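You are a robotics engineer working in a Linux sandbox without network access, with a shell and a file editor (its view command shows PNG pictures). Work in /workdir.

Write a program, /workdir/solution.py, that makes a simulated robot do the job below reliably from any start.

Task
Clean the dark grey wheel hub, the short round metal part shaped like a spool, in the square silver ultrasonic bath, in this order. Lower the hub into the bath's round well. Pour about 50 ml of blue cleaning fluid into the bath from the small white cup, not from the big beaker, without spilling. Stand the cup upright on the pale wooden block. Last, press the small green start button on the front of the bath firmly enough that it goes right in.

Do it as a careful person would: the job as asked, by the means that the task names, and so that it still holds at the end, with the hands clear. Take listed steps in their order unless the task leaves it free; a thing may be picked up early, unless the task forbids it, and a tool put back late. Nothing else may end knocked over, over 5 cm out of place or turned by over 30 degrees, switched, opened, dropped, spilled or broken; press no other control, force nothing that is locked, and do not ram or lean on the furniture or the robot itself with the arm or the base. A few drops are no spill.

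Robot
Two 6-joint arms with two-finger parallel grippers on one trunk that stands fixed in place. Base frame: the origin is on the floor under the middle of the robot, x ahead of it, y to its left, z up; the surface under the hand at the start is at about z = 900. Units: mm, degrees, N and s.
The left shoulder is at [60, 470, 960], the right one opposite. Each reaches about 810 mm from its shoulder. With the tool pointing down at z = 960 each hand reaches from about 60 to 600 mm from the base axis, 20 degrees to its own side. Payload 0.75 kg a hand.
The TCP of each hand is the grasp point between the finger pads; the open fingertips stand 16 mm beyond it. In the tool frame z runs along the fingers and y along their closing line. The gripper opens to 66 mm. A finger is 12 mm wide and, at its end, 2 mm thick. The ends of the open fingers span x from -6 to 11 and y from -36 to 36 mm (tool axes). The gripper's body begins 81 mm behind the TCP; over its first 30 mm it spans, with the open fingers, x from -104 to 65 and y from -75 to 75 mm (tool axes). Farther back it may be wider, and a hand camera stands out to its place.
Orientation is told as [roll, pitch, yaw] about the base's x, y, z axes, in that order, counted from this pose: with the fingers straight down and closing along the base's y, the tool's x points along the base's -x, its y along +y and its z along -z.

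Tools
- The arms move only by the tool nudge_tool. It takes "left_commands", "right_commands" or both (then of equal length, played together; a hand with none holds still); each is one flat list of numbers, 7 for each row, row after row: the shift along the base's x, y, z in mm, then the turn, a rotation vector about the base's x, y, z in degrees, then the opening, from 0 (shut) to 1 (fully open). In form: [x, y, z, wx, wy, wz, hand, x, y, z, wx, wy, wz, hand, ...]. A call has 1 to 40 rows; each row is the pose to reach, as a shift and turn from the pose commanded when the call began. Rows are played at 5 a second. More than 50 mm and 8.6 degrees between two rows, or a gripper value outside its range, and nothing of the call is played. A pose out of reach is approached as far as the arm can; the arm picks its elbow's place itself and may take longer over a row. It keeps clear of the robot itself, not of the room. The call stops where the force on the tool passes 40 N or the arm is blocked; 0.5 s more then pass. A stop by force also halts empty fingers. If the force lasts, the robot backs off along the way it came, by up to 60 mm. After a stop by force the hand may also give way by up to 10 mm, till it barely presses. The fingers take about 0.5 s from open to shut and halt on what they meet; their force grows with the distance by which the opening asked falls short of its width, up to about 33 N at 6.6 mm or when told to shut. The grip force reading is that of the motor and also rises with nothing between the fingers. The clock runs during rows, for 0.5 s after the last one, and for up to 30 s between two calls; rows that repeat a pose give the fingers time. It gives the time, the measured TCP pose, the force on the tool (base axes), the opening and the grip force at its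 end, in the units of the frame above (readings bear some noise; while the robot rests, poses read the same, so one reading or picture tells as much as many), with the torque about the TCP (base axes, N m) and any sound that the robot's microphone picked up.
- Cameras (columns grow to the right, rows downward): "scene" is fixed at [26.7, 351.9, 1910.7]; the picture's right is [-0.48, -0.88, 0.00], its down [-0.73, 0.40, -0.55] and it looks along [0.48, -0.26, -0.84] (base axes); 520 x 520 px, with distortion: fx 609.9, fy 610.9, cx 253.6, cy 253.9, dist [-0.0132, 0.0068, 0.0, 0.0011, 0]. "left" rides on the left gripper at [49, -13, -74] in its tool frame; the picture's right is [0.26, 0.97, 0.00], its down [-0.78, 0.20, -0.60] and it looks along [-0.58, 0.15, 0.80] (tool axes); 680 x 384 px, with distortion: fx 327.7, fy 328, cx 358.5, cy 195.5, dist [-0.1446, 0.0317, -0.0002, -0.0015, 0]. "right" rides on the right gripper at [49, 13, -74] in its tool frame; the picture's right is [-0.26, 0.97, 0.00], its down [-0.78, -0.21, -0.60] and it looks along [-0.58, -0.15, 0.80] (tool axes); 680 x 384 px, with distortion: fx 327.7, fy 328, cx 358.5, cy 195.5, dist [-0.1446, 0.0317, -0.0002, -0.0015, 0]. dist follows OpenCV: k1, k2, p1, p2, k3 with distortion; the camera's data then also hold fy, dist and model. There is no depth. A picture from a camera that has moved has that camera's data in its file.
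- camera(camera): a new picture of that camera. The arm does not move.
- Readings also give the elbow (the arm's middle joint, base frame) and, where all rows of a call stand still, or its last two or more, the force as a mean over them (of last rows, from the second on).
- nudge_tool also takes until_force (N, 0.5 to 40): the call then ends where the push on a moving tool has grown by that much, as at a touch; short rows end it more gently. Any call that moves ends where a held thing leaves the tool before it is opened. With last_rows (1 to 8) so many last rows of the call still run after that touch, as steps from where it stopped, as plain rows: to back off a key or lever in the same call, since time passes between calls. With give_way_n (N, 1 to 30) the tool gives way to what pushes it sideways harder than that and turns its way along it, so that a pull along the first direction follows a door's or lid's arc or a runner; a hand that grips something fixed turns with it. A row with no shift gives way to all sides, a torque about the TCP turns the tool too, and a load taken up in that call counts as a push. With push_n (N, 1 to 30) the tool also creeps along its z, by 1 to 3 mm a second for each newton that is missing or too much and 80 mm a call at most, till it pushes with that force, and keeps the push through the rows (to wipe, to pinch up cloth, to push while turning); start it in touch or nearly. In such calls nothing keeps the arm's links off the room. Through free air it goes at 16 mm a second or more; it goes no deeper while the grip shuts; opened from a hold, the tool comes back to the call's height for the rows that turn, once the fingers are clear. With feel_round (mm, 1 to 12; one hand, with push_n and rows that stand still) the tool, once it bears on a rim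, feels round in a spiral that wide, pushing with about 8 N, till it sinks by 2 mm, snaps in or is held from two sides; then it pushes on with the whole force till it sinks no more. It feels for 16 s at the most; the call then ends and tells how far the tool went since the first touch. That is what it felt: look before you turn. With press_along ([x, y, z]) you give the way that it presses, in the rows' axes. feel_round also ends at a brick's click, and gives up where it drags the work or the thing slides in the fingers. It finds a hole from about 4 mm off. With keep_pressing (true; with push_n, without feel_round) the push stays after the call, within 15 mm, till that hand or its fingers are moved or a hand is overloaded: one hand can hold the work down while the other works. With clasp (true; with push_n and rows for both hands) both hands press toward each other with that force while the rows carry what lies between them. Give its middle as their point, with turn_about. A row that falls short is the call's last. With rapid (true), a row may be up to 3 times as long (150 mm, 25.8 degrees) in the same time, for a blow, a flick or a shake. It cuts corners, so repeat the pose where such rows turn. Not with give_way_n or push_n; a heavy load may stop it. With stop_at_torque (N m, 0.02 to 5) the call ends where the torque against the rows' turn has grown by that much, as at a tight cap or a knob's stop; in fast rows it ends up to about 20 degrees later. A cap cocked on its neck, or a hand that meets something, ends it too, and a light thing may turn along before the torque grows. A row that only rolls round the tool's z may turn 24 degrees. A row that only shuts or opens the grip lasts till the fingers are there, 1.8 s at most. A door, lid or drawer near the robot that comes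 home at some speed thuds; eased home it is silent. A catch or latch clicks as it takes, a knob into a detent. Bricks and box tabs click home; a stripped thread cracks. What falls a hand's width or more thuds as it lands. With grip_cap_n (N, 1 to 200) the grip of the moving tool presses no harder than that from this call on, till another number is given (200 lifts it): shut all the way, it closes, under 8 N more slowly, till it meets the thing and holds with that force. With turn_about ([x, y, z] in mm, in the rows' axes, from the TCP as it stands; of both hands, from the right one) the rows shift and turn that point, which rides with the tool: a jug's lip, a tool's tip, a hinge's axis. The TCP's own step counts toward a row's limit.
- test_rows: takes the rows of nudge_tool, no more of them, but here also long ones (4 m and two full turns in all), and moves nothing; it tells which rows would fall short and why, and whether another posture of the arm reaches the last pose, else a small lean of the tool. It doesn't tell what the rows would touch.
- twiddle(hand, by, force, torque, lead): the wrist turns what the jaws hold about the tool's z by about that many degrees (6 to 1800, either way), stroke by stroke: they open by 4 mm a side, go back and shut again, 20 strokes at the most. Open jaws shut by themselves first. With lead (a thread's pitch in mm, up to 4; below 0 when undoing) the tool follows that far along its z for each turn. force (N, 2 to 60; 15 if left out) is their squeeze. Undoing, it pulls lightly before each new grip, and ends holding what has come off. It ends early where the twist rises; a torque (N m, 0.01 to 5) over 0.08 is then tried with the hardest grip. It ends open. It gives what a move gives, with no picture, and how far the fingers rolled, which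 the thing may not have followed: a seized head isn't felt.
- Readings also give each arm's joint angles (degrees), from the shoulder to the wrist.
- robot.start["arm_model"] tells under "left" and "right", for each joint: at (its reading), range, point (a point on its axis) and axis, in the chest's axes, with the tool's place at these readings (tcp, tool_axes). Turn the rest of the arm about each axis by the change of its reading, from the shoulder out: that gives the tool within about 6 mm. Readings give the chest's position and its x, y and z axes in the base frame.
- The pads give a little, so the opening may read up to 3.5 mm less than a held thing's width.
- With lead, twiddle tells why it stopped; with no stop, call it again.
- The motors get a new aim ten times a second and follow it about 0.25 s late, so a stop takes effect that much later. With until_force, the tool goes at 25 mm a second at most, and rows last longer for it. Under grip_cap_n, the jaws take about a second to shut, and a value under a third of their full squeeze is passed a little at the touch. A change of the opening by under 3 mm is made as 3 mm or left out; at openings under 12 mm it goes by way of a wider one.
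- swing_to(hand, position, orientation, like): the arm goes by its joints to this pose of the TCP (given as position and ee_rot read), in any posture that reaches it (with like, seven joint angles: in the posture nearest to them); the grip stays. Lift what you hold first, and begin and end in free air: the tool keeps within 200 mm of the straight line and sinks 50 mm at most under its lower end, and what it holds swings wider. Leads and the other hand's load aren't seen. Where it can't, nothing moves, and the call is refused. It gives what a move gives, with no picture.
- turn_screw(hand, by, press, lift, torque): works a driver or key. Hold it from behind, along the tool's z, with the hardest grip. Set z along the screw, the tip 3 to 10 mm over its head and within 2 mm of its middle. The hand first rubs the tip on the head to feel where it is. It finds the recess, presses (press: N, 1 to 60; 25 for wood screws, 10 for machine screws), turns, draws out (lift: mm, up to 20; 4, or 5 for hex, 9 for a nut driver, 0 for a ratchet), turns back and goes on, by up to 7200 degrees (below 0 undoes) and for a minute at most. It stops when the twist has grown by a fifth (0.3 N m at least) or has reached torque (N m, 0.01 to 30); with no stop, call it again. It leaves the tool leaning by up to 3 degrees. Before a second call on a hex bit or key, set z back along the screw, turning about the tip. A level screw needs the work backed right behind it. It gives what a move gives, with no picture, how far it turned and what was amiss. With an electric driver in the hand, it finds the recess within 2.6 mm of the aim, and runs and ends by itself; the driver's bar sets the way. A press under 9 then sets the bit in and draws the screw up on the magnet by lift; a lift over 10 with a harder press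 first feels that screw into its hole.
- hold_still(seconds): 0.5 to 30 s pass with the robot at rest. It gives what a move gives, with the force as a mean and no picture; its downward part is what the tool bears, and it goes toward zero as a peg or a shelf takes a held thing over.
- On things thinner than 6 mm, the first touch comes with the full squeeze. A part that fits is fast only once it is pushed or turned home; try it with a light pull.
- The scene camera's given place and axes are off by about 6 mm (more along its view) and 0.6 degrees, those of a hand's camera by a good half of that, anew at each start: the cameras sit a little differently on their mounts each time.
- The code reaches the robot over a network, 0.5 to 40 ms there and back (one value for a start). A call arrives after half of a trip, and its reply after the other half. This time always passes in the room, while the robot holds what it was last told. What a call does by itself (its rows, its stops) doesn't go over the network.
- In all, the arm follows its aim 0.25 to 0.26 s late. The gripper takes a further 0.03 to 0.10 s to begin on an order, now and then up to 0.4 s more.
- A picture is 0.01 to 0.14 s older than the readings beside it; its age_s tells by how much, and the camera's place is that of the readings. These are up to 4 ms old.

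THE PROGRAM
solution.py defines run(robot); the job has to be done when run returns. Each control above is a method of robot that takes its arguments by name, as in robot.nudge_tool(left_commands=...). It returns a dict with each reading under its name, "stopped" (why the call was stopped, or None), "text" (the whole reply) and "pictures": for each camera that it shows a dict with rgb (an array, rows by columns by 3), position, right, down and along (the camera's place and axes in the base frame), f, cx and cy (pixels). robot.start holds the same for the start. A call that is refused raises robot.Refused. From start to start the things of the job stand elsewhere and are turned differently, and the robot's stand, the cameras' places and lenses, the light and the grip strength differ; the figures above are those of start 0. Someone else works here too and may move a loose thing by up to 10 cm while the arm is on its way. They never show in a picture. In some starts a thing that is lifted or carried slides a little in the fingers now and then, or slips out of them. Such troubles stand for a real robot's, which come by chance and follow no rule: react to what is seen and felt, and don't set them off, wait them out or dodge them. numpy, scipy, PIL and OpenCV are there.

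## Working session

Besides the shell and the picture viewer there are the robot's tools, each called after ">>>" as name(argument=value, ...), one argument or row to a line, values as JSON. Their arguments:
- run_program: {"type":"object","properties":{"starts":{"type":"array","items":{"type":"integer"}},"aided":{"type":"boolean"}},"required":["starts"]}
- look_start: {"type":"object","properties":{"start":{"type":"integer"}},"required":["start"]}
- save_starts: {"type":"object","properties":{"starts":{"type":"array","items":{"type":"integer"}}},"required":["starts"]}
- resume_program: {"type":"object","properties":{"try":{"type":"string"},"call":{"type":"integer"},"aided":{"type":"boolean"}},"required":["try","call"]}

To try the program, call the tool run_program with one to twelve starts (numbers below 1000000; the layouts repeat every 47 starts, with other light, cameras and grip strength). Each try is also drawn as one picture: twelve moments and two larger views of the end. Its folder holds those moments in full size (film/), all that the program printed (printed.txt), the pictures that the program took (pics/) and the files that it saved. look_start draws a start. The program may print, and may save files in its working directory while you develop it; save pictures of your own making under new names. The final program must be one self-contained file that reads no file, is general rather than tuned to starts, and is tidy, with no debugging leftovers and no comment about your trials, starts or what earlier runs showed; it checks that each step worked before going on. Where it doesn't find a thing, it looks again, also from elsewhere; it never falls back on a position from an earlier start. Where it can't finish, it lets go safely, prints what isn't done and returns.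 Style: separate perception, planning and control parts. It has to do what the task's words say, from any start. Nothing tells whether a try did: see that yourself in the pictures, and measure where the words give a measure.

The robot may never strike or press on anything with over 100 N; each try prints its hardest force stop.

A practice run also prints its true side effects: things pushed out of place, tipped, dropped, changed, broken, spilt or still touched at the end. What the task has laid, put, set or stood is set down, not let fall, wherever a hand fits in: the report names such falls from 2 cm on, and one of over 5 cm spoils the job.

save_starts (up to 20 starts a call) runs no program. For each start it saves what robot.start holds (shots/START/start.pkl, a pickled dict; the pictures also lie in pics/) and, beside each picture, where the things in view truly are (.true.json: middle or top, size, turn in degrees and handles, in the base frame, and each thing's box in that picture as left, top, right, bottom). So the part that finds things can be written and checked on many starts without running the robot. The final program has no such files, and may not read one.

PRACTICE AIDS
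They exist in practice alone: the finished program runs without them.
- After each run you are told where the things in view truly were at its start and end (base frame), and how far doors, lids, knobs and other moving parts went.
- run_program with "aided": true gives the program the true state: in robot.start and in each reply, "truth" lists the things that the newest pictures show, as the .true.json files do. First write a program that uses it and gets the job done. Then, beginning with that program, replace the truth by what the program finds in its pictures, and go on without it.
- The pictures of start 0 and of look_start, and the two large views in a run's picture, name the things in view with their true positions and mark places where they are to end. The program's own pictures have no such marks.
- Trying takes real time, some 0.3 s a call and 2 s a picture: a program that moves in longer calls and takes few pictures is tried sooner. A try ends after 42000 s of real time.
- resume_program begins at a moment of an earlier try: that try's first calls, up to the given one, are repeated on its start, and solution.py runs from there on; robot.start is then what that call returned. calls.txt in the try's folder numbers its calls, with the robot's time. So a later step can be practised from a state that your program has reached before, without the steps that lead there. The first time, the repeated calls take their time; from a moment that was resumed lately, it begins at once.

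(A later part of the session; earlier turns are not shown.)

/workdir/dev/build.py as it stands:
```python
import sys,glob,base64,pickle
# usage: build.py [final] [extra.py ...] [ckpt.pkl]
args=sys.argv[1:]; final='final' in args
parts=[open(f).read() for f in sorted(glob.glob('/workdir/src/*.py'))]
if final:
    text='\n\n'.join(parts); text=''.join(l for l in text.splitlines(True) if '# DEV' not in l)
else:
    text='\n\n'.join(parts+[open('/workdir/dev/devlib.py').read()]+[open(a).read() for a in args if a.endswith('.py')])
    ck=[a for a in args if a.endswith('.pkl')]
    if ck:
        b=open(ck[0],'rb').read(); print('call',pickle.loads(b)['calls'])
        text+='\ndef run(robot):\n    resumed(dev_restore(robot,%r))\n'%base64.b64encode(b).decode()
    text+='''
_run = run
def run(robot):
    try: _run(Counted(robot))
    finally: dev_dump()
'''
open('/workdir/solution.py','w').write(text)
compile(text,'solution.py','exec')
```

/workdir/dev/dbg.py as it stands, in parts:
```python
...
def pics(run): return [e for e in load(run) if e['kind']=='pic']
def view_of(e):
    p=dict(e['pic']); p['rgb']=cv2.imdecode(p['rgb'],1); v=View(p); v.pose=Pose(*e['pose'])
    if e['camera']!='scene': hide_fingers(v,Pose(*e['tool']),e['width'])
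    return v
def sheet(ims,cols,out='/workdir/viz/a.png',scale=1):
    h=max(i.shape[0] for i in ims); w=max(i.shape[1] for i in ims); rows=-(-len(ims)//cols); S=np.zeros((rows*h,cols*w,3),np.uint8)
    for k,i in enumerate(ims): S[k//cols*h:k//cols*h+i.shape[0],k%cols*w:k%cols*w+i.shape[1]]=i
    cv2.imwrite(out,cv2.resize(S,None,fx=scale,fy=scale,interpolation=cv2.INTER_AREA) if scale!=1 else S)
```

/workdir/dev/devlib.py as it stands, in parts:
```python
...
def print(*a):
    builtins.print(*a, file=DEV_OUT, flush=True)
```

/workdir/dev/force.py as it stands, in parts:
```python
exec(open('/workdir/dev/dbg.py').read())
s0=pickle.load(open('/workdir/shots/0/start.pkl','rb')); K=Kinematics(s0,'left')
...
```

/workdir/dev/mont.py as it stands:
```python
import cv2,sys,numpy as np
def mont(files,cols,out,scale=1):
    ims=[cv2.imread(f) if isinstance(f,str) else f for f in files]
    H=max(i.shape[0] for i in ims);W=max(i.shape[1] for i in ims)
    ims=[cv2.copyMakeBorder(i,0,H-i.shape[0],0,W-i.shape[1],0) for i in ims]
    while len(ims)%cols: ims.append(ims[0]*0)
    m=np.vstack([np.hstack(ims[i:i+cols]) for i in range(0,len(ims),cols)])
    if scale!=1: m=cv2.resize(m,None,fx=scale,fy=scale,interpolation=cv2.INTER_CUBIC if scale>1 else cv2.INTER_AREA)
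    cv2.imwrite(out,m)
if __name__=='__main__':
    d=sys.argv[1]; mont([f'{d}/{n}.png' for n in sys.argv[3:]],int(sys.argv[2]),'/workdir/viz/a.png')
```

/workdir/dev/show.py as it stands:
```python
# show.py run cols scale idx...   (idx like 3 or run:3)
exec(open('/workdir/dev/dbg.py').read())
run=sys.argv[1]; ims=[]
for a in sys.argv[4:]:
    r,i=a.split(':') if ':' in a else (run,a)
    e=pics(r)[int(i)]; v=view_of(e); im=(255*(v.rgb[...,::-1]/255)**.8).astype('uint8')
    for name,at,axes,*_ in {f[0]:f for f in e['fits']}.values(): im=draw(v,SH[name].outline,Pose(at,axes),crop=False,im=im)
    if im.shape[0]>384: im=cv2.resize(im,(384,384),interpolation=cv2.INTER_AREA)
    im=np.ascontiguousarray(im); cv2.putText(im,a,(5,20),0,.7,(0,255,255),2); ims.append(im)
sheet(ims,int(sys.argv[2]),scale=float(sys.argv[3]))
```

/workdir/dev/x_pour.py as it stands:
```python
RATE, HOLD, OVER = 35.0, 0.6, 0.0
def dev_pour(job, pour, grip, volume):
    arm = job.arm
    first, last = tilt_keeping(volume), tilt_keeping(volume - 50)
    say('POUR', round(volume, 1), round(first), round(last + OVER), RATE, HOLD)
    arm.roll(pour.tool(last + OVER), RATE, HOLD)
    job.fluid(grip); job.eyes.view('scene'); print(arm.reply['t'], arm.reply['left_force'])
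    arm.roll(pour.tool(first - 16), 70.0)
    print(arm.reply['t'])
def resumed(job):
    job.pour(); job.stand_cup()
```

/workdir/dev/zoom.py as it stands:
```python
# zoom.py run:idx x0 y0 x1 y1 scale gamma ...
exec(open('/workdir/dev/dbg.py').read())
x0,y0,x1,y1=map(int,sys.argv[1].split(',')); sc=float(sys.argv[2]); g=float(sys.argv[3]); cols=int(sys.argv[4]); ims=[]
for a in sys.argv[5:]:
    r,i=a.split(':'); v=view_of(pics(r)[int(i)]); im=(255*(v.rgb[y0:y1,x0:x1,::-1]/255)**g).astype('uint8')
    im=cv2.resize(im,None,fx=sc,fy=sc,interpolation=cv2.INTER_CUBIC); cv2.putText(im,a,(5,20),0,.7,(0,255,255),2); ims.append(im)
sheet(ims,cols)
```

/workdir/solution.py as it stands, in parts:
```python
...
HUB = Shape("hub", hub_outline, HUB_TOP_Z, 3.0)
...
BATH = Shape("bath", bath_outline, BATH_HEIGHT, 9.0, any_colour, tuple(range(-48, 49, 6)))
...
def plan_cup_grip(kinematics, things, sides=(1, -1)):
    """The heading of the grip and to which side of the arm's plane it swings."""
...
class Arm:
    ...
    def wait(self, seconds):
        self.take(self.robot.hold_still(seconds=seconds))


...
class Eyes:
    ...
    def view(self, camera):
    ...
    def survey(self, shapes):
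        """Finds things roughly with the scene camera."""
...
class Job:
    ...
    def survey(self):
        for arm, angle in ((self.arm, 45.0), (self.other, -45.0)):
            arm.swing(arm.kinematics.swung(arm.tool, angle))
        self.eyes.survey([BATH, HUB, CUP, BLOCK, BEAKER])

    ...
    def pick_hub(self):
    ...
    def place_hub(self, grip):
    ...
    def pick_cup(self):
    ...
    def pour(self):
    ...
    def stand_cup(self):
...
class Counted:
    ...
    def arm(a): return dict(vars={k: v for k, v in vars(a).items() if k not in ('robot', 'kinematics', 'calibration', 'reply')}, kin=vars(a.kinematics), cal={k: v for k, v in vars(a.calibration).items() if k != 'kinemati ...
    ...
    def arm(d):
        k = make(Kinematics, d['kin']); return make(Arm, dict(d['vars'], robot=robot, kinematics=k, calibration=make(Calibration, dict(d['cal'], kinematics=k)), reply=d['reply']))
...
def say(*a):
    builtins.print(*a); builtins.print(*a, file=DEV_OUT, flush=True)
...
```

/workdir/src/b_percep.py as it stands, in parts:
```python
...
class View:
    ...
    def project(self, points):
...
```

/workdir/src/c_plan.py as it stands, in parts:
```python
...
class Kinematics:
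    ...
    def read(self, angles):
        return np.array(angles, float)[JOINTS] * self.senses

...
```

```bash
cd /workdir && python3 dev/zoom.py 130,0,580,330 1.45 0.7 2 13:1 13:2 13:3 13:4
```

```text
(no output)
```

View /workdir/viz/a.png

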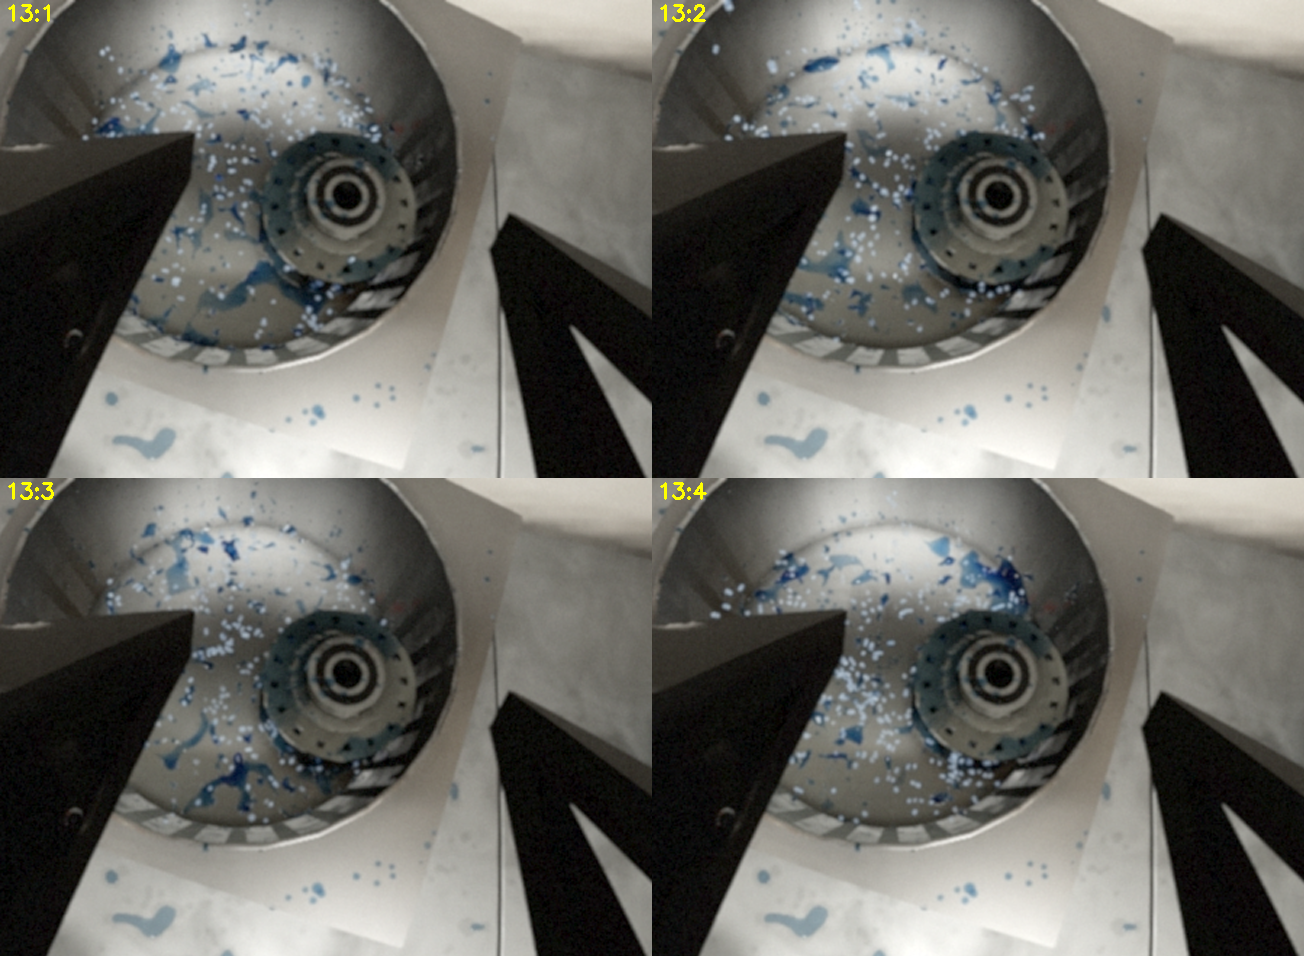

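```bash
cd /workdir && python3 - <<'E'
exec(open('/workdir/dev/dbg.py').read())
P=pics('7'); print([(i,p['camera'][0],p['t']) for i,p in enumerate(P)][18:])
E
ls runs/007_start0/film; python3 - <<'E'
exec(open('/workdir/dev/dbg.py').read())
P=pics('7'); ims=[]
for i in (len(P)-4,len(P)-3):
    ims.append((255*(view_of(P[i]).rgb[...,::-1]/255)**.7).astype('uint8'))
for f in sorted(glob.glob('runs/007_start0/film/*'))[-4:]:
    im=cv2.imread(f); h,w=im.shape[:2]; x0=(w-h)//2; s=h/520
    c=im[int(160*s):int(330*s),x0:x0+int(300*s)]; c=(255*(c/255)**.7).astype('uint8'); c=cv2.resize(c,(680,384),interpolation=cv2.INTER_CUBIC); cv2.putText(c,f.split('_')[-1],(5,20),0,.7,(0,255,255),2); ims.append(c)
sheet(ims,2,scale=.85)
E
```

```text
[(18, 'l', 103.0), (19, 'l', 103.0), (20, 'l', 115.7), (21, 's', 115.7), (22, 'l', 119.6), (23, 'l', 126.7), (24, 'l', 130.0), (25, 'l', 133.2), (26, 'l', 136.3), (27, 'l', 139.4), (28, 'l', 142.5), (29, 'l', 145.6), (30, 's', 145.6), (31, 'l', 149.3), (32, 'l', 157.1), (33, 'l', 172.1), (34, 's', 172.1), (35, 'l', 183.4), (36, 'l', 187.7), (37, 'l', 198.3), (38, 'l', 203.1), (39, 'l', 206.0), (40, 'l', 207.8)]
00_0s.png
01_18s.png
02_29s.png
03_52s.png
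04_74s.png
05_88s.png
06_110s.png
07_116s.png
08_141s.png
09_172s.png
10_181s.png
11_208s.png
```

View /workdir/viz/a.png

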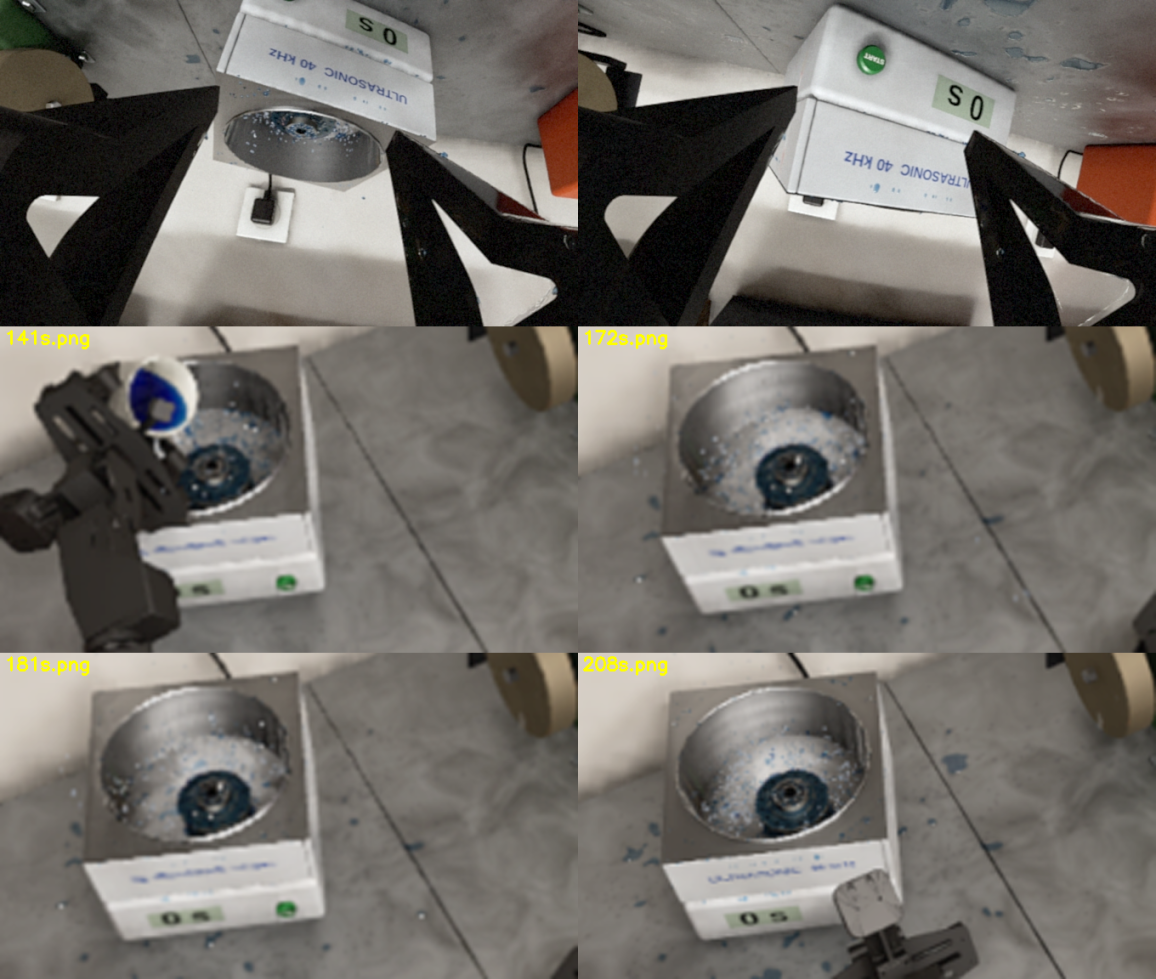

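```bash
cd /workdir && for d in runs/01[0-3]*; do echo $d $(stat -c '%y' $d/solution.py | cut -c12-19) $(stat -c '%y' $d/film.png | cut -c12-19); done; nproc; cat > dev/x_calm.py <<'E'
def run(robot):
    global HUB_OFF_MIDDLE
    job = Job(robot); arm = job.arm
    job.survey()
    job.visit(BATH, 400, (20, 25, 15, 30))
    HUB_OFF_MIDDLE = 0.0
    if job.things[BATH].at[1] > 240:
        job.side = plan_cup_grip(job.kinematics, job.things)[1]; say('no hub')
        visit = job.visit; job.visit = lambda shape, *a: visit(BATH if shape is HUB else shape, *a)
    else:
        job.place_hub(job.pick_hub()); say('hub in the middle')
    job.pick_cup()
    job.pour()
    job.stand_cup()
    for k in range(3):
        job.eyes.view('scene'); arm.wait(0.5)
E
sed -i 's/arm.roll(pour.tool(first - 16), 70.0)/arm.roll(pour.tool(first - 16), 25.0)/' dev/x_pour.py; python3 dev/build.py dev/x_pour.py dev/x_calm.py
```

```text
runs/010_start0 21:26:24 00:00:00
runs/010_start1 21:26:25 00:00:00
runs/010_start2 21:26:25 00:00:00
runs/010_start3 21:26:25 00:00:00
runs/011_start1 21:30:23 00:00:00
runs/011_start2 21:30:23 00:00:00
runs/012_start2 21:59:47 00:00:00
runs/013_start2 00:22:39 00:00:00
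2
```

>>> run_program(
  starts=[0,2],
  aided=true,
)

```text
start 0: the program ran to its end; ended at 114 s after 65 calls; force stops 1, the hardest at 40 N; side effects: none; picture: runs/014_start0/film.png
truly, at the start (base frame, mm): wheel hub with a proud bearing middle [323.0, 132.0, 922.0], turned -153.0 degrees; ultrasonic bath middle [727.0, 265.0, 970.0], turned -111.0 degrees; degreaser cup middle [503.0, 85.0, 935.0], turned 18.0 degrees; pine offcut middle [335.0, -29.0, 917.0], turned 12.0 degrees; ultrasonic bath start button middle [605.0, 242.0, 935.0], slid to -0.0 (shut 0.0, open 4.0); tarnished brass strip middle [329.0, -415.0, 906.0], turned 90.0 degrees; beaker of cleaning fluid middle [468.0, 430.0, 965.0], turned 90.0 degrees; oily rag middle [370.0, 344.0, 902.0], its own corners [[425.0, 317.0, 901.0], [423.0, 317.0, 903.0], [315.0, 319.0, 903.0], [316.0, 319.0, 901.0]], 72% lying open; greasy sprocket middle [360.0, -650.0, 901.0], turned 90.0 degrees; red charger lead middle [451.0, 615.0, 908.0]; red charger clip middle [488.0, 660.0, 946.0], turned 90.0 degrees; rusty steel bar middle [388.0, -200.0, 906.0], turned -90.0 degrees; black charger clip middle [488.0, 740.0, 946.0], turned 90.0 degrees; hub bearing middle [323.0, 132.0, 950.0], slid to 0.0 (shut 0.0, open 9.0); black charger lead middle [451.0, 785.0, 908.0]; car charger dial middle [647.0, 658.0, 975.0], turned to 0.0 degrees (shut 0.0, open 140.0)
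truly, at the end (base frame, mm): wheel hub with a proud bearing middle [324.0, 132.0, 922.0], turned -153.0 degrees; ultrasonic bath middle [727.0, 265.0, 970.0], turned -111.0 degrees; degreaser cup middle [343.0, -37.0, 969.0], turned -10.0 degrees; pine offcut middle [335.0, -29.0, 917.0], turned 12.0 degrees; ultrasonic bath start button middle [605.0, 242.0, 935.0], slid to -0.0 (shut 0.0, open 4.0); hub bearing middle [324.0, 132.0, 950.0], slid to 0.0 (shut 0.0, open 9.0); rusty steel bar middle [388.0, -200.0, 906.0], turned -90.0 degrees; greasy sprocket middle [360.0, -650.0, 901.0], turned 90.0 degrees; tarnished brass strip middle [329.0, -415.0, 906.0], turned 90.0 degrees; oily rag middle [370.0, 344.0, 902.0], its own corners [[425.0, 317.0, 901.0], [423.0, 317.0, 903.0], [315.0, 319.0, 903.0], [316.0, 319.0, 901.0]], 72% lying open; bench polisher switch middle [615.0, -200.0, 934.0], turned to -14.0 degrees (shut -14.0, open 14.0); wire wheel and mop middle [688.0, -200.0, 1030.0], turned to 0.0 degrees (shut 0.0, open 360.0); beaker of cleaning fluid middle [468.0, 430.0, 965.0], turned 90.0 degrees
truly, parts that move: ultrasonic bath start button slides from 0 (shut) to 4 (open) mm: -0 at the start, -0 to -0 on the way, -0 at the end; hub bearing slides from 0 (shut) to 9 (open) mm: 0 at the start, 0 to 0 on the way, 0 at the end; car charger dial turns from 0 (shut) to 140 (open) degrees: 0 at the start, 0 to 0 on the way, 0 at the end; earth strips drawer slides from 0 (shut) to 115 (open) mm: 0 at the start, 0 to 0 on the way, 0 at the end; bell strips drawer slides from 0 (shut) to 115 (open) mm: 0 at the start, 0 to 0 on the way, 0 at the end; speaker strips drawer slides from 0 (shut) to 115 (open) mm: 0 at the start, 0 to 0 on the way, 0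 at the end; speaker relays drawer slides from 0 (shut) to 115 (open) mm: 0 at the start, 0 to 0 on the way, 0 at the end; earth relays drawer slides from 0 (shut) to 115 (open) mm: 0 at the start, 0 to 0 on the way, 0 at the end
no hub
POUR 114.2 37 54 35.0 0.6

start 2: the program crashed; ended at 28 s after 19 calls; force stops 0; side effects: none; picture: runs/014_start2/film.png
truly, at the start (base frame, mm): wheel hub with a proud bearing middle [304.0, 142.0, 922.0], turned -8.0 degrees; ultrasonic bath middle [670.0, 187.0, 970.0], turned -108.0 degrees; degreaser cup middle [496.0, -6.0, 935.0], turned 54.0 degrees; pine offcut middle [287.0, -102.0, 917.0], turned -165.0 degrees; ultrasonic bath start button middle [549.0, 157.0, 935.0], slid to -0.0 (shut 0.0, open 4.0); tarnished brass strip middle [279.0, -515.0, 906.0], turned 90.0 degrees; red charger clip middle [438.0, 560.0, 946.0], turned 90.0 degrees; beaker of cleaning fluid middle [418.0, 330.0, 965.0], turned 90.0 degrees; red charger lead middle [401.0, 515.0, 908.0]; black charger clip middle [438.0, 640.0, 946.0], turned 90.0 degrees; rusty steel bar middle [338.0, -300.0, 906.0], turned -90.0 degrees; oily rag middle [320.0, 244.0, 902.0], its own corners [[375.0, 217.0, 901.0], [373.0, 217.0, 903.0], [265.0, 219.0, 903.0], [266.0, 219.0, 901.0]], 72% lying open; black charger lead middle [401.0, 685.0, 908.0]; car charger dial middle [597.0, 558.0, 975.0], turned to 0.0 degrees (shut 0.0, open 140.0); greasy sprocket middle [310.0, -750.0, 901.0], turned 90.0 degrees; bench polisher switch middle [565.0, -300.0, 934.0], turned to -14.0 degrees (shut -14.0, open 14.0)
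truly, at the end (base frame, mm): wheel hub with a proud bearing middle [304.0, 68.0, 922.0], turned -12.0 degrees; ultrasonic bath middle [670.0, 187.0, 970.0], turned -108.0 degrees; degreaser cup middle [496.0, -6.0, 935.0], turned 54.0 degrees; pine offcut middle [287.0, -102.0, 917.0], turned -165.0 degrees; ultrasonic bath start button middle [549.0, 157.0, 935.0], slid to -0.0 (shut 0.0, open 4.0); hub bearing middle [304.0, 68.0, 950.0], slid to 0.0 (shut 0.0, open 9.0); oily rag middle [320.0, 244.0, 902.0], its own corners [[375.0, 217.0, 901.0], [373.0, 217.0, 903.0], [265.0, 219.0, 903.0], [266.0, 219.0, 901.0]], 72% lying open; beaker of cleaning fluid middle [418.0, 330.0, 965.0], turned 90.0 degrees; tarnished brass strip middle [279.0, -515.0, 906.0], turned 90.0 degrees; greasy sprocket middle [310.0, -750.0, 901.0], turned 90.0 degrees; red charger lead middle [401.0, 515.0, 908.0]; drill chuck middle [518.0, -900.0, 1243.0], turned to 0.0 degrees (shut 0.0, open 360.0); drill quill middle [518.0, -900.0, 1319.0], slid to -0.0 (shut 0.0, open 60.0); pillar drill on button middle [474.0, -875.0, 1415.0], slid to -0.0 (shut 0.0, open 4.0); rusty steel bar middle [338.0, -300.0, 906.0], turned -90.0 degrees; red charger clip middle [438.0, 560.0, 946.0], turned 90.0 degrees
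truly, parts that move: ultrasonic bath start button slides from 0 (shut) to 4 (open) mm: -0 at the start, -0 to -0 on the way, -0 at the end; car charger dial turns from 0 (shut) to 140 (open) degrees: 0 at the start, 0 to 0 on the way, 0 at the end; bench polisher switch turns from -14 (shut) to 14 (open) degrees: -14 at the start, -14 to -14 on the way, -14 at the end; wire wheel and mop turns from 0 (shut) to 360 (open) degrees: 0 at the start, 0 to 0 on the way, 0 at the end; drill chuck turns from 0 (shut) to 360 (open) degrees: 0 at the start, 0 to 0 on the way, 0 at the end; drill quill slides from 0 (shut) to 60 (open) mm: -0 at the start, -0 to -0 on the way, -0 at the end; pillar drill on button slides from 0 (shut) to 4 (open) mm: -0 at the start, -0 to -0 on the way, -0 at the end; hub bearing slides from 0 (shut) to 9 (open) mm: 0 at the start, 0 to 0 on the way, 0 at the end
Traceback (most recent call last):
  File "solution.py", line 1442, in run
    try: _run(Counted(robot))
         ~~~~^^^^^^^^^^^^^^^^
  File "solution.py", line 1433, in run
    job.place_hub(job.pick_hub()); say('hub in the middle')
                  ~~~~~~~~~~~~^^
  File "solution.py", line 1228, in pick_hub
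    grip = self.eyes.held(HUB, grip, self.eyes.view("left"))
  File "solution.py", line 1175, in held
    guess = self.arm.tool @ grip.inverse()
                            ^^^^^^^^^^^^
AttributeError: 'NoneType' object has no attribute 'inverse'
```

```bash
cd /workdir; cat > dev/scn.py <<'E'
# scn.py cols run:idx ... : crops round the bath from scene pictures
exec(open('/workdir/dev/dbg.py').read())
ims=[]
for a in sys.argv[2:]:
    r,i=a.split(':'); P=[p for p in pics(r) if p['camera']=='scene']; v=view_of(P[int(i)]); at=[f[1] for f in P[0]['fits'] if f[0]=='bath'][0]
    c=v.project(at+[0,0,70]); s=2.6; M=np.array([[s,0,220-s*c[0]],[0,s,200-s*c[1]]])
    im=cv2.warpAffine((255*(v.rgb[...,::-1]/255)**.7).astype('uint8'),M,(440,400),flags=cv2.INTER_CUBIC); cv2.putText(im,'%s t=%.0f'%(a,P[int(i)]['t']),(5,20),0,.7,(0,255,255),2); ims.append(im)
sheet(ims,int(sys.argv[1]))
E
python3 dev/scn.py 3 14.0:-3 14.0:-2 14.0:-1 14.2:-3 14.2:-2 14.2:-1
```

```text
Traceback (most recent call last):
  File "/workdir/dev/scn.py", line 5, in <module>
    r,i=a.split(':'); P=[p for p in pics(r) if p['camera']=='scene']; v=view_of(P[int(i)]); at=[f[1] for f in P[0]['fits'] if f[0]=='bath'][0]
                                                                                ~^^^^^^^^
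IndexError: list index out of range
```

View /workdir/viz/a.png

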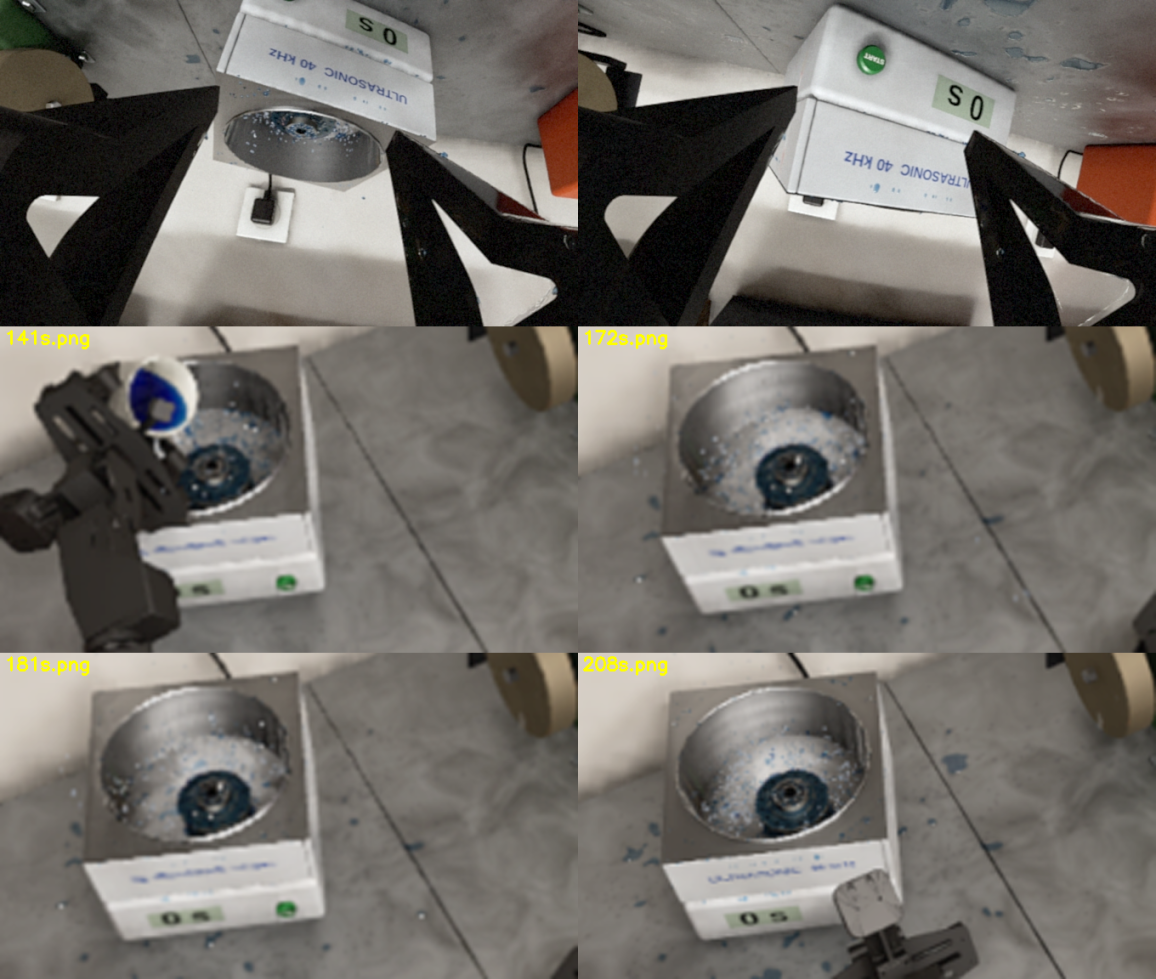

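```bash
cd /workdir && python3 dev/scn.py 3 14.0:-4 14.0:-3 14.0:-1; grep -v offsets runs/014_start0/out.txt | cut -c1-150 | grep "fluid\|cup\|!!\|off" | tail -34; grep -v offsets runs/014_start2/out.txt | cut -c1-150 | sed -n 8,20p
```

```text
  fluid (90.2, 6.0, 0.023)
 p6 left cup  at [492.5  95.3 899.2] lean 3.5 sup 0.63 view 0.96 true [503.0, 85.0, 935.0] err [-11.  10.  -1.]
 p7 left cup  at [494.7  90.6 912.8] lean 7.9 sup 0.39 view 0.63 true [503.0, 85.0, 935.0] err [-8.  6. 13.]
  off [0.  1.1 0.1]
 p8 left cup  at [497.3  88.7 908.4] lean 6.4 sup 0.28 view 0.62 true [503.0, 85.0, 935.0] err [-6.  4.  8.]
  off [-0.3 -0.5  0.4]
 p9 left cup  at [490.2  93.3 906.9] lean 12.5 sup 0.16 view 0.56 true [505.0, 85.0, 935.0] err [-15.   8.   7.]
  off [-0.6 -0.2  0.3]
 p10 left cup held at [501.8  89.6 908.3] lean 7.2 sup 0.30 view 0.39 true [506.0, 86.0, 935.0] err [-4.  4.  8.]
 p11 left cup held at [498.6  86.3 930.9] lean 6.3 sup 0.30 view 0.39 true [505.0, 81.0, 962.0] err [-6.  5.  5.]
 p12 left cup held at [496.2  96.3 927.2] lean 3.3 sup 0.06 view 0.42 true [505.0, 81.0, 962.0] err [-9. 15.  1.]
 p12 left cup fluid at [499.2  95.3 925.1] lean 2.3 sup 0.00 view 0.00 true [505.0, 81.0, 962.0] err [-6. 14. -1.]
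  fluid (103.3, 9.1, 0.307) 56.4
 p13 left cup held at [498.3  85.8 931. ] lean 7.6 sup 0.20 view 0.38 true [505.0, 81.0, 962.0] err [-7.  5.  5.]
 p13 left cup fluid at [500.2  94.5 925.7] lean 1.9 sup 0.00 view 0.00 true [505.0, 81.0, 962.0] err [-5. 14. -0.]
  fluid (102.7, 9.2, 0.288) 56.4
 p14 left cup held at [ 699.8  326.3 1080.1] lean 6.3 sup 0.06 view 0.43 true [718.0, 296.0, 1122.0] err [-18.  30.  -5.]
 p14 left cup fluid at [ 705.6  321.4 1081.1] lean 2.4 sup 0.00 view 0.00 true [718.0, 296.0, 1122.0] err [-12.  25.  -4.]
  fluid (114.2, 4.6, 0.335) 55.6
  !! 71.6 {'stopped': 'stopped in row 13 (left hand): the force on the tool passed its limit at 40 N (the readings are from after the stop); the comma
 p15 left cup held at [ 732.8  320.6 1046.2] lean 12.8 sup 0.08 view 0.39 true [736.0, 287.0, 1081.0] err [-3. 34.  7.]
  fluid (102.8, 23.8, 0.282, 143.6) 55.6
 p16 left cup held at [ 732.3  321.6 1051.2] lean 36.5 sup 0.11 view 0.40 true [721.0, 276.0, 1079.0] err [11. 46. 29.]
  fluid (160.9, 82.5, 0.126, 1.6) 56.0
 p18 left cup held at [ 729.1  327.  1045.3] lean 6.5 sup 0.06 view 0.43 true [738.0, 298.0, 1083.0] err [-9. 29. -3.]
  fluid (115.3, 60.1, 0.212, 45.6) 55.6
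 p19 left cup held at [ 701.4  323.9 1099. ] lean 6.2 sup 0.07 view 0.44 true [716.0, 302.0, 1144.0] err [-15.  22.  -8.]
 p19 left cup fluid at [ 700.9  328.5 1100.9] lean 2.6 sup 0.00 view 0.00 true [716.0, 302.0, 1144.0] err [-15.  27.  -6.]
  fluid (114.3, 3.7, 0.369) 55.6
 p20 left cup held at [332.9  -8.4 964.5] lean 0.2 sup 0.07 view 0.43 true [333.0, -33.0, 1004.0] err [-0. 25. -2.]
 p20 left cup fluid at [334.7  -7.9 966.2] lean 1.7 sup 0.00 view 0.00 true [333.0, -33.0, 1004.0] err [ 2. 25.  0.]
  fluid (0.5, 3.6, 0.38) 54.4
 p23 left cup first at [340.5  -9.3 941.5] lean 4.5 sup 0.12 view 1.00 true [343.0, -37.0, 969.0] err [-3. 28.  7.]
 p23 left cup  at [317.   76.8 927.7] lean 0.2 sup 0.32 view 1.00 true [343.0, -37.0, 969.0] err [-26. 114.  -6.]
 p1 left bath  at [671.7 177.9 899.9] lean 0.8 sup 0.90 view 0.94 true [670.0, 187.0, 970.0] err [ 2. -9. -0.]
 p2 left hub first at [280.8 159.5 884.7] lean 1.3 sup 0.23 view 1.00 true [304.0, 142.0, 922.0] err [-23.  18. -15.]
 p2 left hub  at [300.2 135.7 896.8] lean 0.7 sup 0.77 view 1.00 true [304.0, 142.0, 922.0] err [-4. -6. -3.]
 p3 left hub  at [302.9 141.9 899. ] lean 0.6 sup 0.80 view 0.75 true [304.0, 142.0, 922.0] err [-1. -0. -1.]
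 p4 left hub first at [300.6 141.2 902.7] lean 2.9 sup 0.09 view 0.74 true [304.0, 68.0, 922.0] err [-3. 73.  3.]
 p4 left hub  at [296.6 114.3 884.4] lean 0.7 sup 0.29 view 0.73 true [304.0, 68.0, 922.0] err [ -7.  46. -16.]
  off [ 1.  -0.1 -0. ]
 p5 left hub  at [302.1 140.2 899.3] lean 1.4 sup 0.12 view 0.83 true [304.0, 68.0, 922.0] err [-2. 72. -1.]
  off [-1.  -0.5 -0.6]
width 0.0
 p6 left hub held at [300.6 142.1 901.8] lean 2.0 sup 0.14 view 0.44 true [304.0, 68.0, 922.0] err [-3. 74.  2.]
```

View /workdir/viz/a.png

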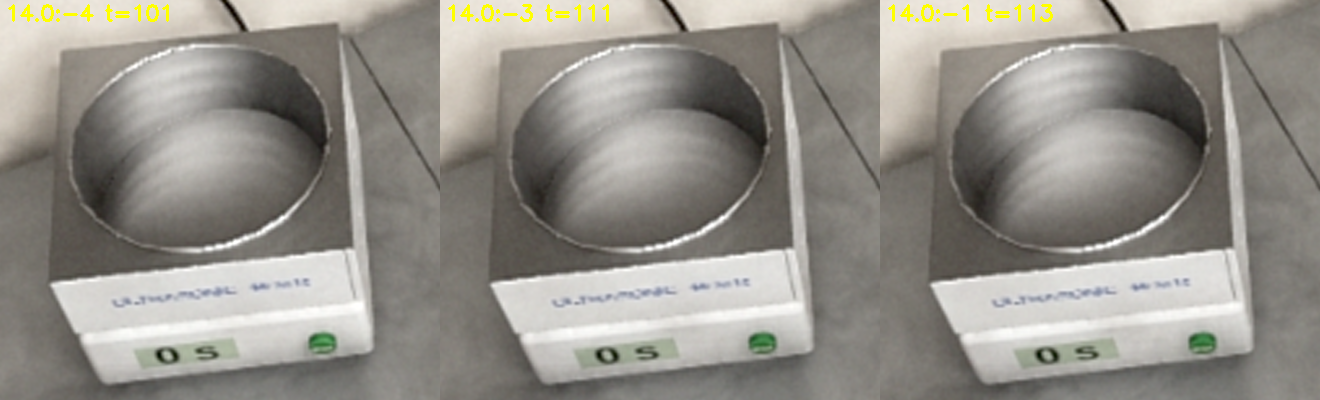

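```bash
cd /workdir && grep -v offsets runs/014_start0/out.txt | cut -c1-150 | sed -n 7,16p; python3 dev/show.py 14.0 3 0.64 5 6 7 8 9 12
```

```text
 p1 left bath first at [735.2 275.8 896.3] lean 1.3 sup 0.17 view 0.98 true [727.0, 265.0, 970.0] err [ 8. 11. -4.]
 p1 left bath  at [716.7 259.3 887.3] lean 2.3 sup 0.94 view 0.89 true [727.0, 265.0, 970.0] err [-10.  -6. -13.]
no hub
 p2 left bath  at [739.1 265.4 900.3] lean 1.7 sup 0.66 view 0.68 true [727.0, 265.0, 970.0] err [12.  0.  0.]
 p3 left bath  at [732.6 274.3 901.7] lean 0.8 sup 0.77 view 0.66 true [727.0, 265.0, 970.0] err [6. 9. 2.]
 p4 left block first at [339.6  -9.2 902.5] lean 0.4 sup 0.14 view 0.81 true [335.0, -29.0, 917.0] err [ 5. 20.  3.]
 p4 left block  at [346.9 -29.3 894.4] lean 8.4 sup 0.85 view 0.88 true [335.0, -29.0, 917.0] err [12. -0. -6.]
 p5 left cup first at [499.5  93.2 890.1] lean 2.8 sup 0.23 view 1.00 true [503.0, 85.0, 935.0] err [ -4.   8. -10.]
 p5 left cup  at [499.5  93.2 890.1] lean 2.8 sup 0.23 view 1.00 true [503.0, 85.0, 935.0] err [ -4.   8. -10.]
  fluid (90.2, 6.0, 0.023)
```

View /workdir/viz/a.png

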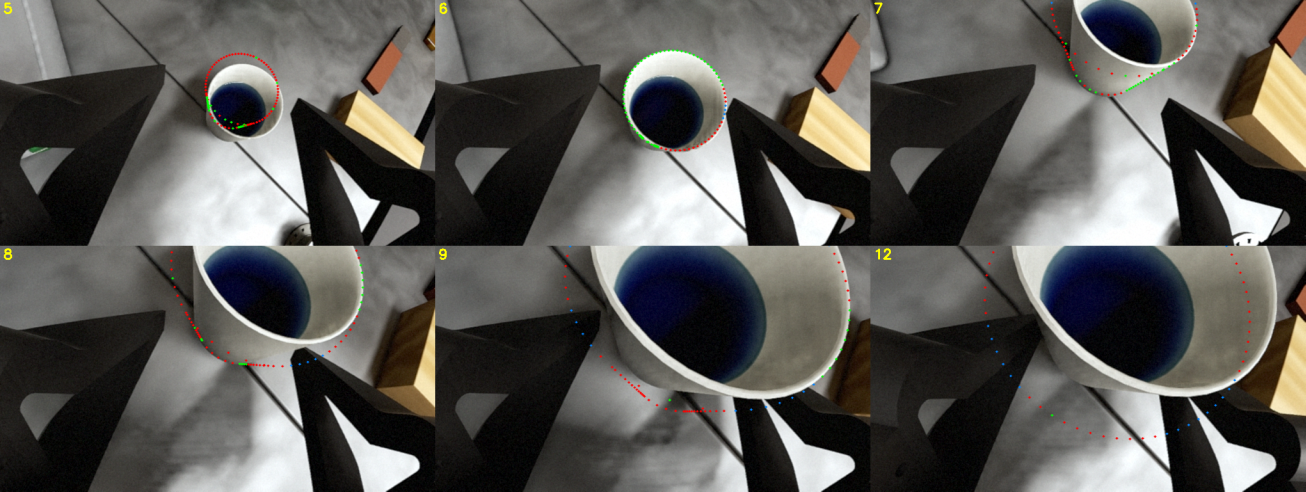

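>>> run_program(
  starts=[1,2],
  aided=true,
)

```text
start 1: the program ran to its end; ended at 137 s after 87 calls; force stops 2, the hardest at 40 N; side effects: spilled 5 ml or g; drill block is still touched; something was spilt; picture: runs/015_start1/film.png
truly, at the start (base frame, mm): wheel hub with a proud bearing middle [276.0, 215.0, 922.0], turned 82.0 degrees; ultrasonic bath middle [581.0, 247.0, 970.0], turned -91.0 degrees; degreaser cup middle [373.0, 142.0, 935.0], turned -171.0 degrees; pine offcut middle [477.0, -117.0, 917.0], turned 79.0 degrees; ultrasonic bath start button middle [474.0, 183.0, 935.0], slid to -0.0 (shut 0.0, open 4.0); beaker of cleaning fluid middle [418.0, 380.0, 965.0], turned 90.0 degrees; tarnished brass strip middle [279.0, -465.0, 906.0], turned 90.0 degrees; red charger lead middle [401.0, 565.0, 908.0]; red charger clip middle [438.0, 610.0, 946.0], turned 90.0 degrees; oily rag middle [320.0, 294.0, 902.0], its own corners [[375.0, 267.0, 901.0], [373.0, 267.0, 903.0], [265.0, 269.0, 903.0], [266.0, 269.0, 901.0]], 72% lying open; hub bearing middle [276.0, 215.0, 950.0], slid to 0.0 (shut 0.0, open 9.0); rusty steel bar middle [338.0, -250.0, 906.0], turned -90.0 degrees; greasy sprocket middle [310.0, -700.0, 901.0], turned 90.0 degrees; car charger dial middle [597.0, 608.0, 975.0], turned to 0.0 degrees (shut 0.0, open 140.0); black charger lead middle [401.0, 735.0, 908.0]; bench polisher switch middle [565.0, -250.0, 934.0], turned to -14.0 degrees (shut -14.0, open 14.0)
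truly, at the end (base frame, mm): wheel hub with a proud bearing middle [276.0, 215.0, 922.0], turned 82.0 degrees; ultrasonic bath middle [581.0, 247.0, 970.0], turned -91.0 degrees; degreaser cup middle [473.0, -97.0, 969.0], turned 149.0 degrees; pine offcut middle [471.0, -104.0, 917.0], turned 80.0 degrees; ultrasonic bath start button middle [474.0, 183.0, 935.0], slid to -0.0 (shut 0.0, open 4.0); bench polisher switch middle [565.0, -250.0, 934.0], turned to -14.0 degrees (shut -14.0, open 14.0); rusty steel bar middle [338.0, -250.0, 906.0], turned -90.0 degrees; wire wheel and mop middle [638.0, -250.0, 1030.0], turned to 0.0 degrees (shut 0.0, open 360.0); greasy sprocket middle [310.0, -700.0, 901.0], turned 90.0 degrees; tarnished brass strip middle [279.0, -465.0, 906.0], turned 90.0 degrees; bench polisher cord middle [795.0, -283.0, 937.0]; oily rag middle [320.0, 294.0, 902.0], its own corners [[375.0, 267.0, 901.0], [373.0, 267.0, 903.0], [265.0, 269.0, 903.0], [266.0, 269.0, 901.0]], 72% lying open; ultrasonic bath cord middle [776.0, 198.0, 940.0]; bench polisher plug middle [837.0, -310.0, 1080.0], turned -90.0 degrees
truly, parts that move: ultrasonic bath start button slides from 0 (shut) to 4 (open) mm: -0 at the start, -0 to -0 on the way, -0 at the end; hub bearing slides from 0 (shut) to 9 (open) mm: 0 at the start, 0 to 0 on the way, 0 at the end; car charger dial turns from 0 (shut) to 140 (open) degrees: 0 at the start, 0 to 0 on the way, 0 at the end; bench polisher switch turns from -14 (shut) to 14 (open) degrees: -14 at the start, -14 to -14 on the way, -14 at the end; wire wheel and mop turns from 0 (shut) to 360 (open) degrees: 0 at the start, 0 to 0 on the way, 0 at the end; bell strips drawer slides from 0 (shut) to 115 (open) mm: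 0 at the start, 0 to 0 on the way, 0 at the end; earth strips drawer slides from 0 (shut) to 115 (open) mm: 0 at the start, 0 to 0 on the way, 0 at the end; earth relays drawer slides from 0 (shut) to 115 (open) mm: 0 at the start, 0 to 0 on the way, 0 at the end
no hub
POUR 84.1 48 64 35.0 0.6

start 2: the program ran to its end; ended at 168 s after 104 calls; force stops 0; side effects: spilled 4 ml or g; something was spilt; picture: runs/015_start2/film.png
truly, at the start (base frame, mm): wheel hub with a proud bearing middle [304.0, 142.0, 922.0], turned -8.0 degrees; ultrasonic bath middle [670.0, 187.0, 970.0], turned -108.0 degrees; degreaser cup middle [496.0, -6.0, 935.0], turned 54.0 degrees; pine offcut middle [287.0, -102.0, 917.0], turned -165.0 degrees; ultrasonic bath start button middle [549.0, 157.0, 935.0], slid to -0.0 (shut 0.0, open 4.0); tarnished brass strip middle [279.0, -515.0, 906.0], turned 90.0 degrees; red charger clip middle [438.0, 560.0, 946.0], turned 90.0 degrees; beaker of cleaning fluid middle [418.0, 330.0, 965.0], turned 90.0 degrees; red charger lead middle [401.0, 515.0, 908.0]; black charger clip middle [438.0, 640.0, 946.0], turned 90.0 degrees; rusty steel bar middle [338.0, -300.0, 906.0], turned -90.0 degrees; oily rag middle [320.0, 244.0, 902.0], its own corners [[375.0, 217.0, 901.0], [373.0, 217.0, 903.0], [265.0, 219.0, 903.0], [266.0, 219.0, 901.0]], 72% lying open; black charger lead middle [401.0, 685.0, 908.0]; car charger dial middle [597.0, 558.0, 975.0], turned to 0.0 degrees (shut 0.0, open 140.0); greasy sprocket middle [310.0, -750.0, 901.0], turned 90.0 degrees; bench polisher switch middle [565.0, -300.0, 934.0], turned to -14.0 degrees (shut -14.0, open 14.0)
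truly, at the end (base frame, mm): wheel hub with a proud bearing middle [670.0, 172.0, 996.0], turned 21.0 degrees; ultrasonic bath middle [670.0, 187.0, 970.0], turned -108.0 degrees; degreaser cup middle [285.0, -102.0, 969.0], turned 34.0 degrees; pine offcut middle [287.0, -102.0, 917.0], turned -165.0 degrees; ultrasonic bath start button middle [549.0, 157.0, 935.0], slid to -0.0 (shut 0.0, open 4.0); rusty steel bar middle [338.0, -300.0, 906.0], turned -90.0 degrees; tarnished brass strip middle [279.0, -515.0, 906.0], turned 90.0 degrees; greasy sprocket middle [310.0, -750.0, 901.0], turned 90.0 degrees; oily rag middle [320.0, 244.0, 902.0], its own corners [[375.0, 217.0, 901.0], [373.0, 217.0, 903.0], [265.0, 219.0, 903.0], [266.0, 219.0, 901.0]], 72% lying open; drill chuck middle [518.0, -900.0, 1243.0], turned to 0.0 degrees (shut 0.0, open 360.0); bench polisher switch middle [565.0, -300.0, 934.0], turned to -14.0 degrees (shut -14.0, open 14.0); drill quill middle [518.0, -900.0, 1319.0], slid to -0.0 (shut 0.0, open 60.0); pillar drill on button middle [474.0, -875.0, 1415.0], slid to -0.0 (shut 0.0, open 4.0); wire wheel and mop middle [638.0, -300.0, 1030.0], turned to 0.0 degrees (shut 0.0, open 360.0); beaker of cleaning fluid middle [418.0, 330.0, 965.0], turned 90.0 degrees
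truly, parts that move: ultrasonic bath start button slides from 0 (shut) to 4 (open) mm: -0 at the start, -0 to -0 on the way, -0 at the end; car charger dial turns from 0 (shut) to 140 (open) degrees: 0 at the start, 0 to 0 on the way, 0 at the end; bench polisher switch turns from -14 (shut) to 14 (open) degrees: -14 at the start, -14 to -14 on the way, -14 at the end; wire wheel and mop turns from 0 (shut) to 360 (open) degrees: 0 at the start, 0 to 0 on the way, 0 at the end; drill chuck turns from 0 (shut) to 360 (open) degrees: 0 at the start, 0 to 0 on the way, 0 at the end; drill quill slides from 0 (shut) to 60 (open) mm: -0 at the start, -0 to -0 on the way, -0 at the end; pillar drill on button slides from 0 (shut) to 4 (open) mm: -0 at the start, -0 to -0 on the way, -0 at the end; hub bearing slides from 0 (shut) to 9 (open) mm: 0 at the start, 0 to 0 on the way, 0 at the end
hub in the middle
POUR 76.5 50 68 35.0 0.6
```

```bash
cd /workdir; rm viz/a.png; python3 dev/scn.py 3 15.1:-4 15.1:-3 15.1:-1 15.2:-4 15.2:-3 15.2:-1; grep -h "fluid (\|!!" runs/015_start1/out.txt | cut -c1-120 | tail -8;  grep -h "fluid (\|!!" runs/015_start2/out.txt | cut -c1-120| tail -8
```

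```text
  fluid (84.1, 1.3, 0.0) 58.6
  fluid (78.9, 27.3, 0.018, 136.5) 58.6
  fluid (42.2, 60.7, 0.043, 43.7) 58.3
  fluid (53.0, 22.8, 0.05, 145.8) 58.3
  fluid (50.6, 2.4, 0.0) 58.3
  fluid (57.4, 4.7, 0.037) 57.5
  !! 132.0 {'stopped': 'stopped in row 5 (left hand): the force on the tool passed its limit at 40 N (the readings are f
  fluid (48.8, 2.4, 0.002)
  fluid (75.3, 1.5, 0.003) 58.5
  fluid (76.5, 2.2, 0.002) 58.5
  fluid (78.8, 32.3, 0.018, 125.6) 58.5
  fluid (69.0, 55.5, 0.213, 59.3) 58.2
  fluid (42.8, 18.8, 0.083, 153.5) 58.1
  fluid (37.2, 6.2, 0.066) 58.1
  fluid (33.8, 2.9, 0.008) 58.1
  fluid (33.7, 2.7, 0.013)
```

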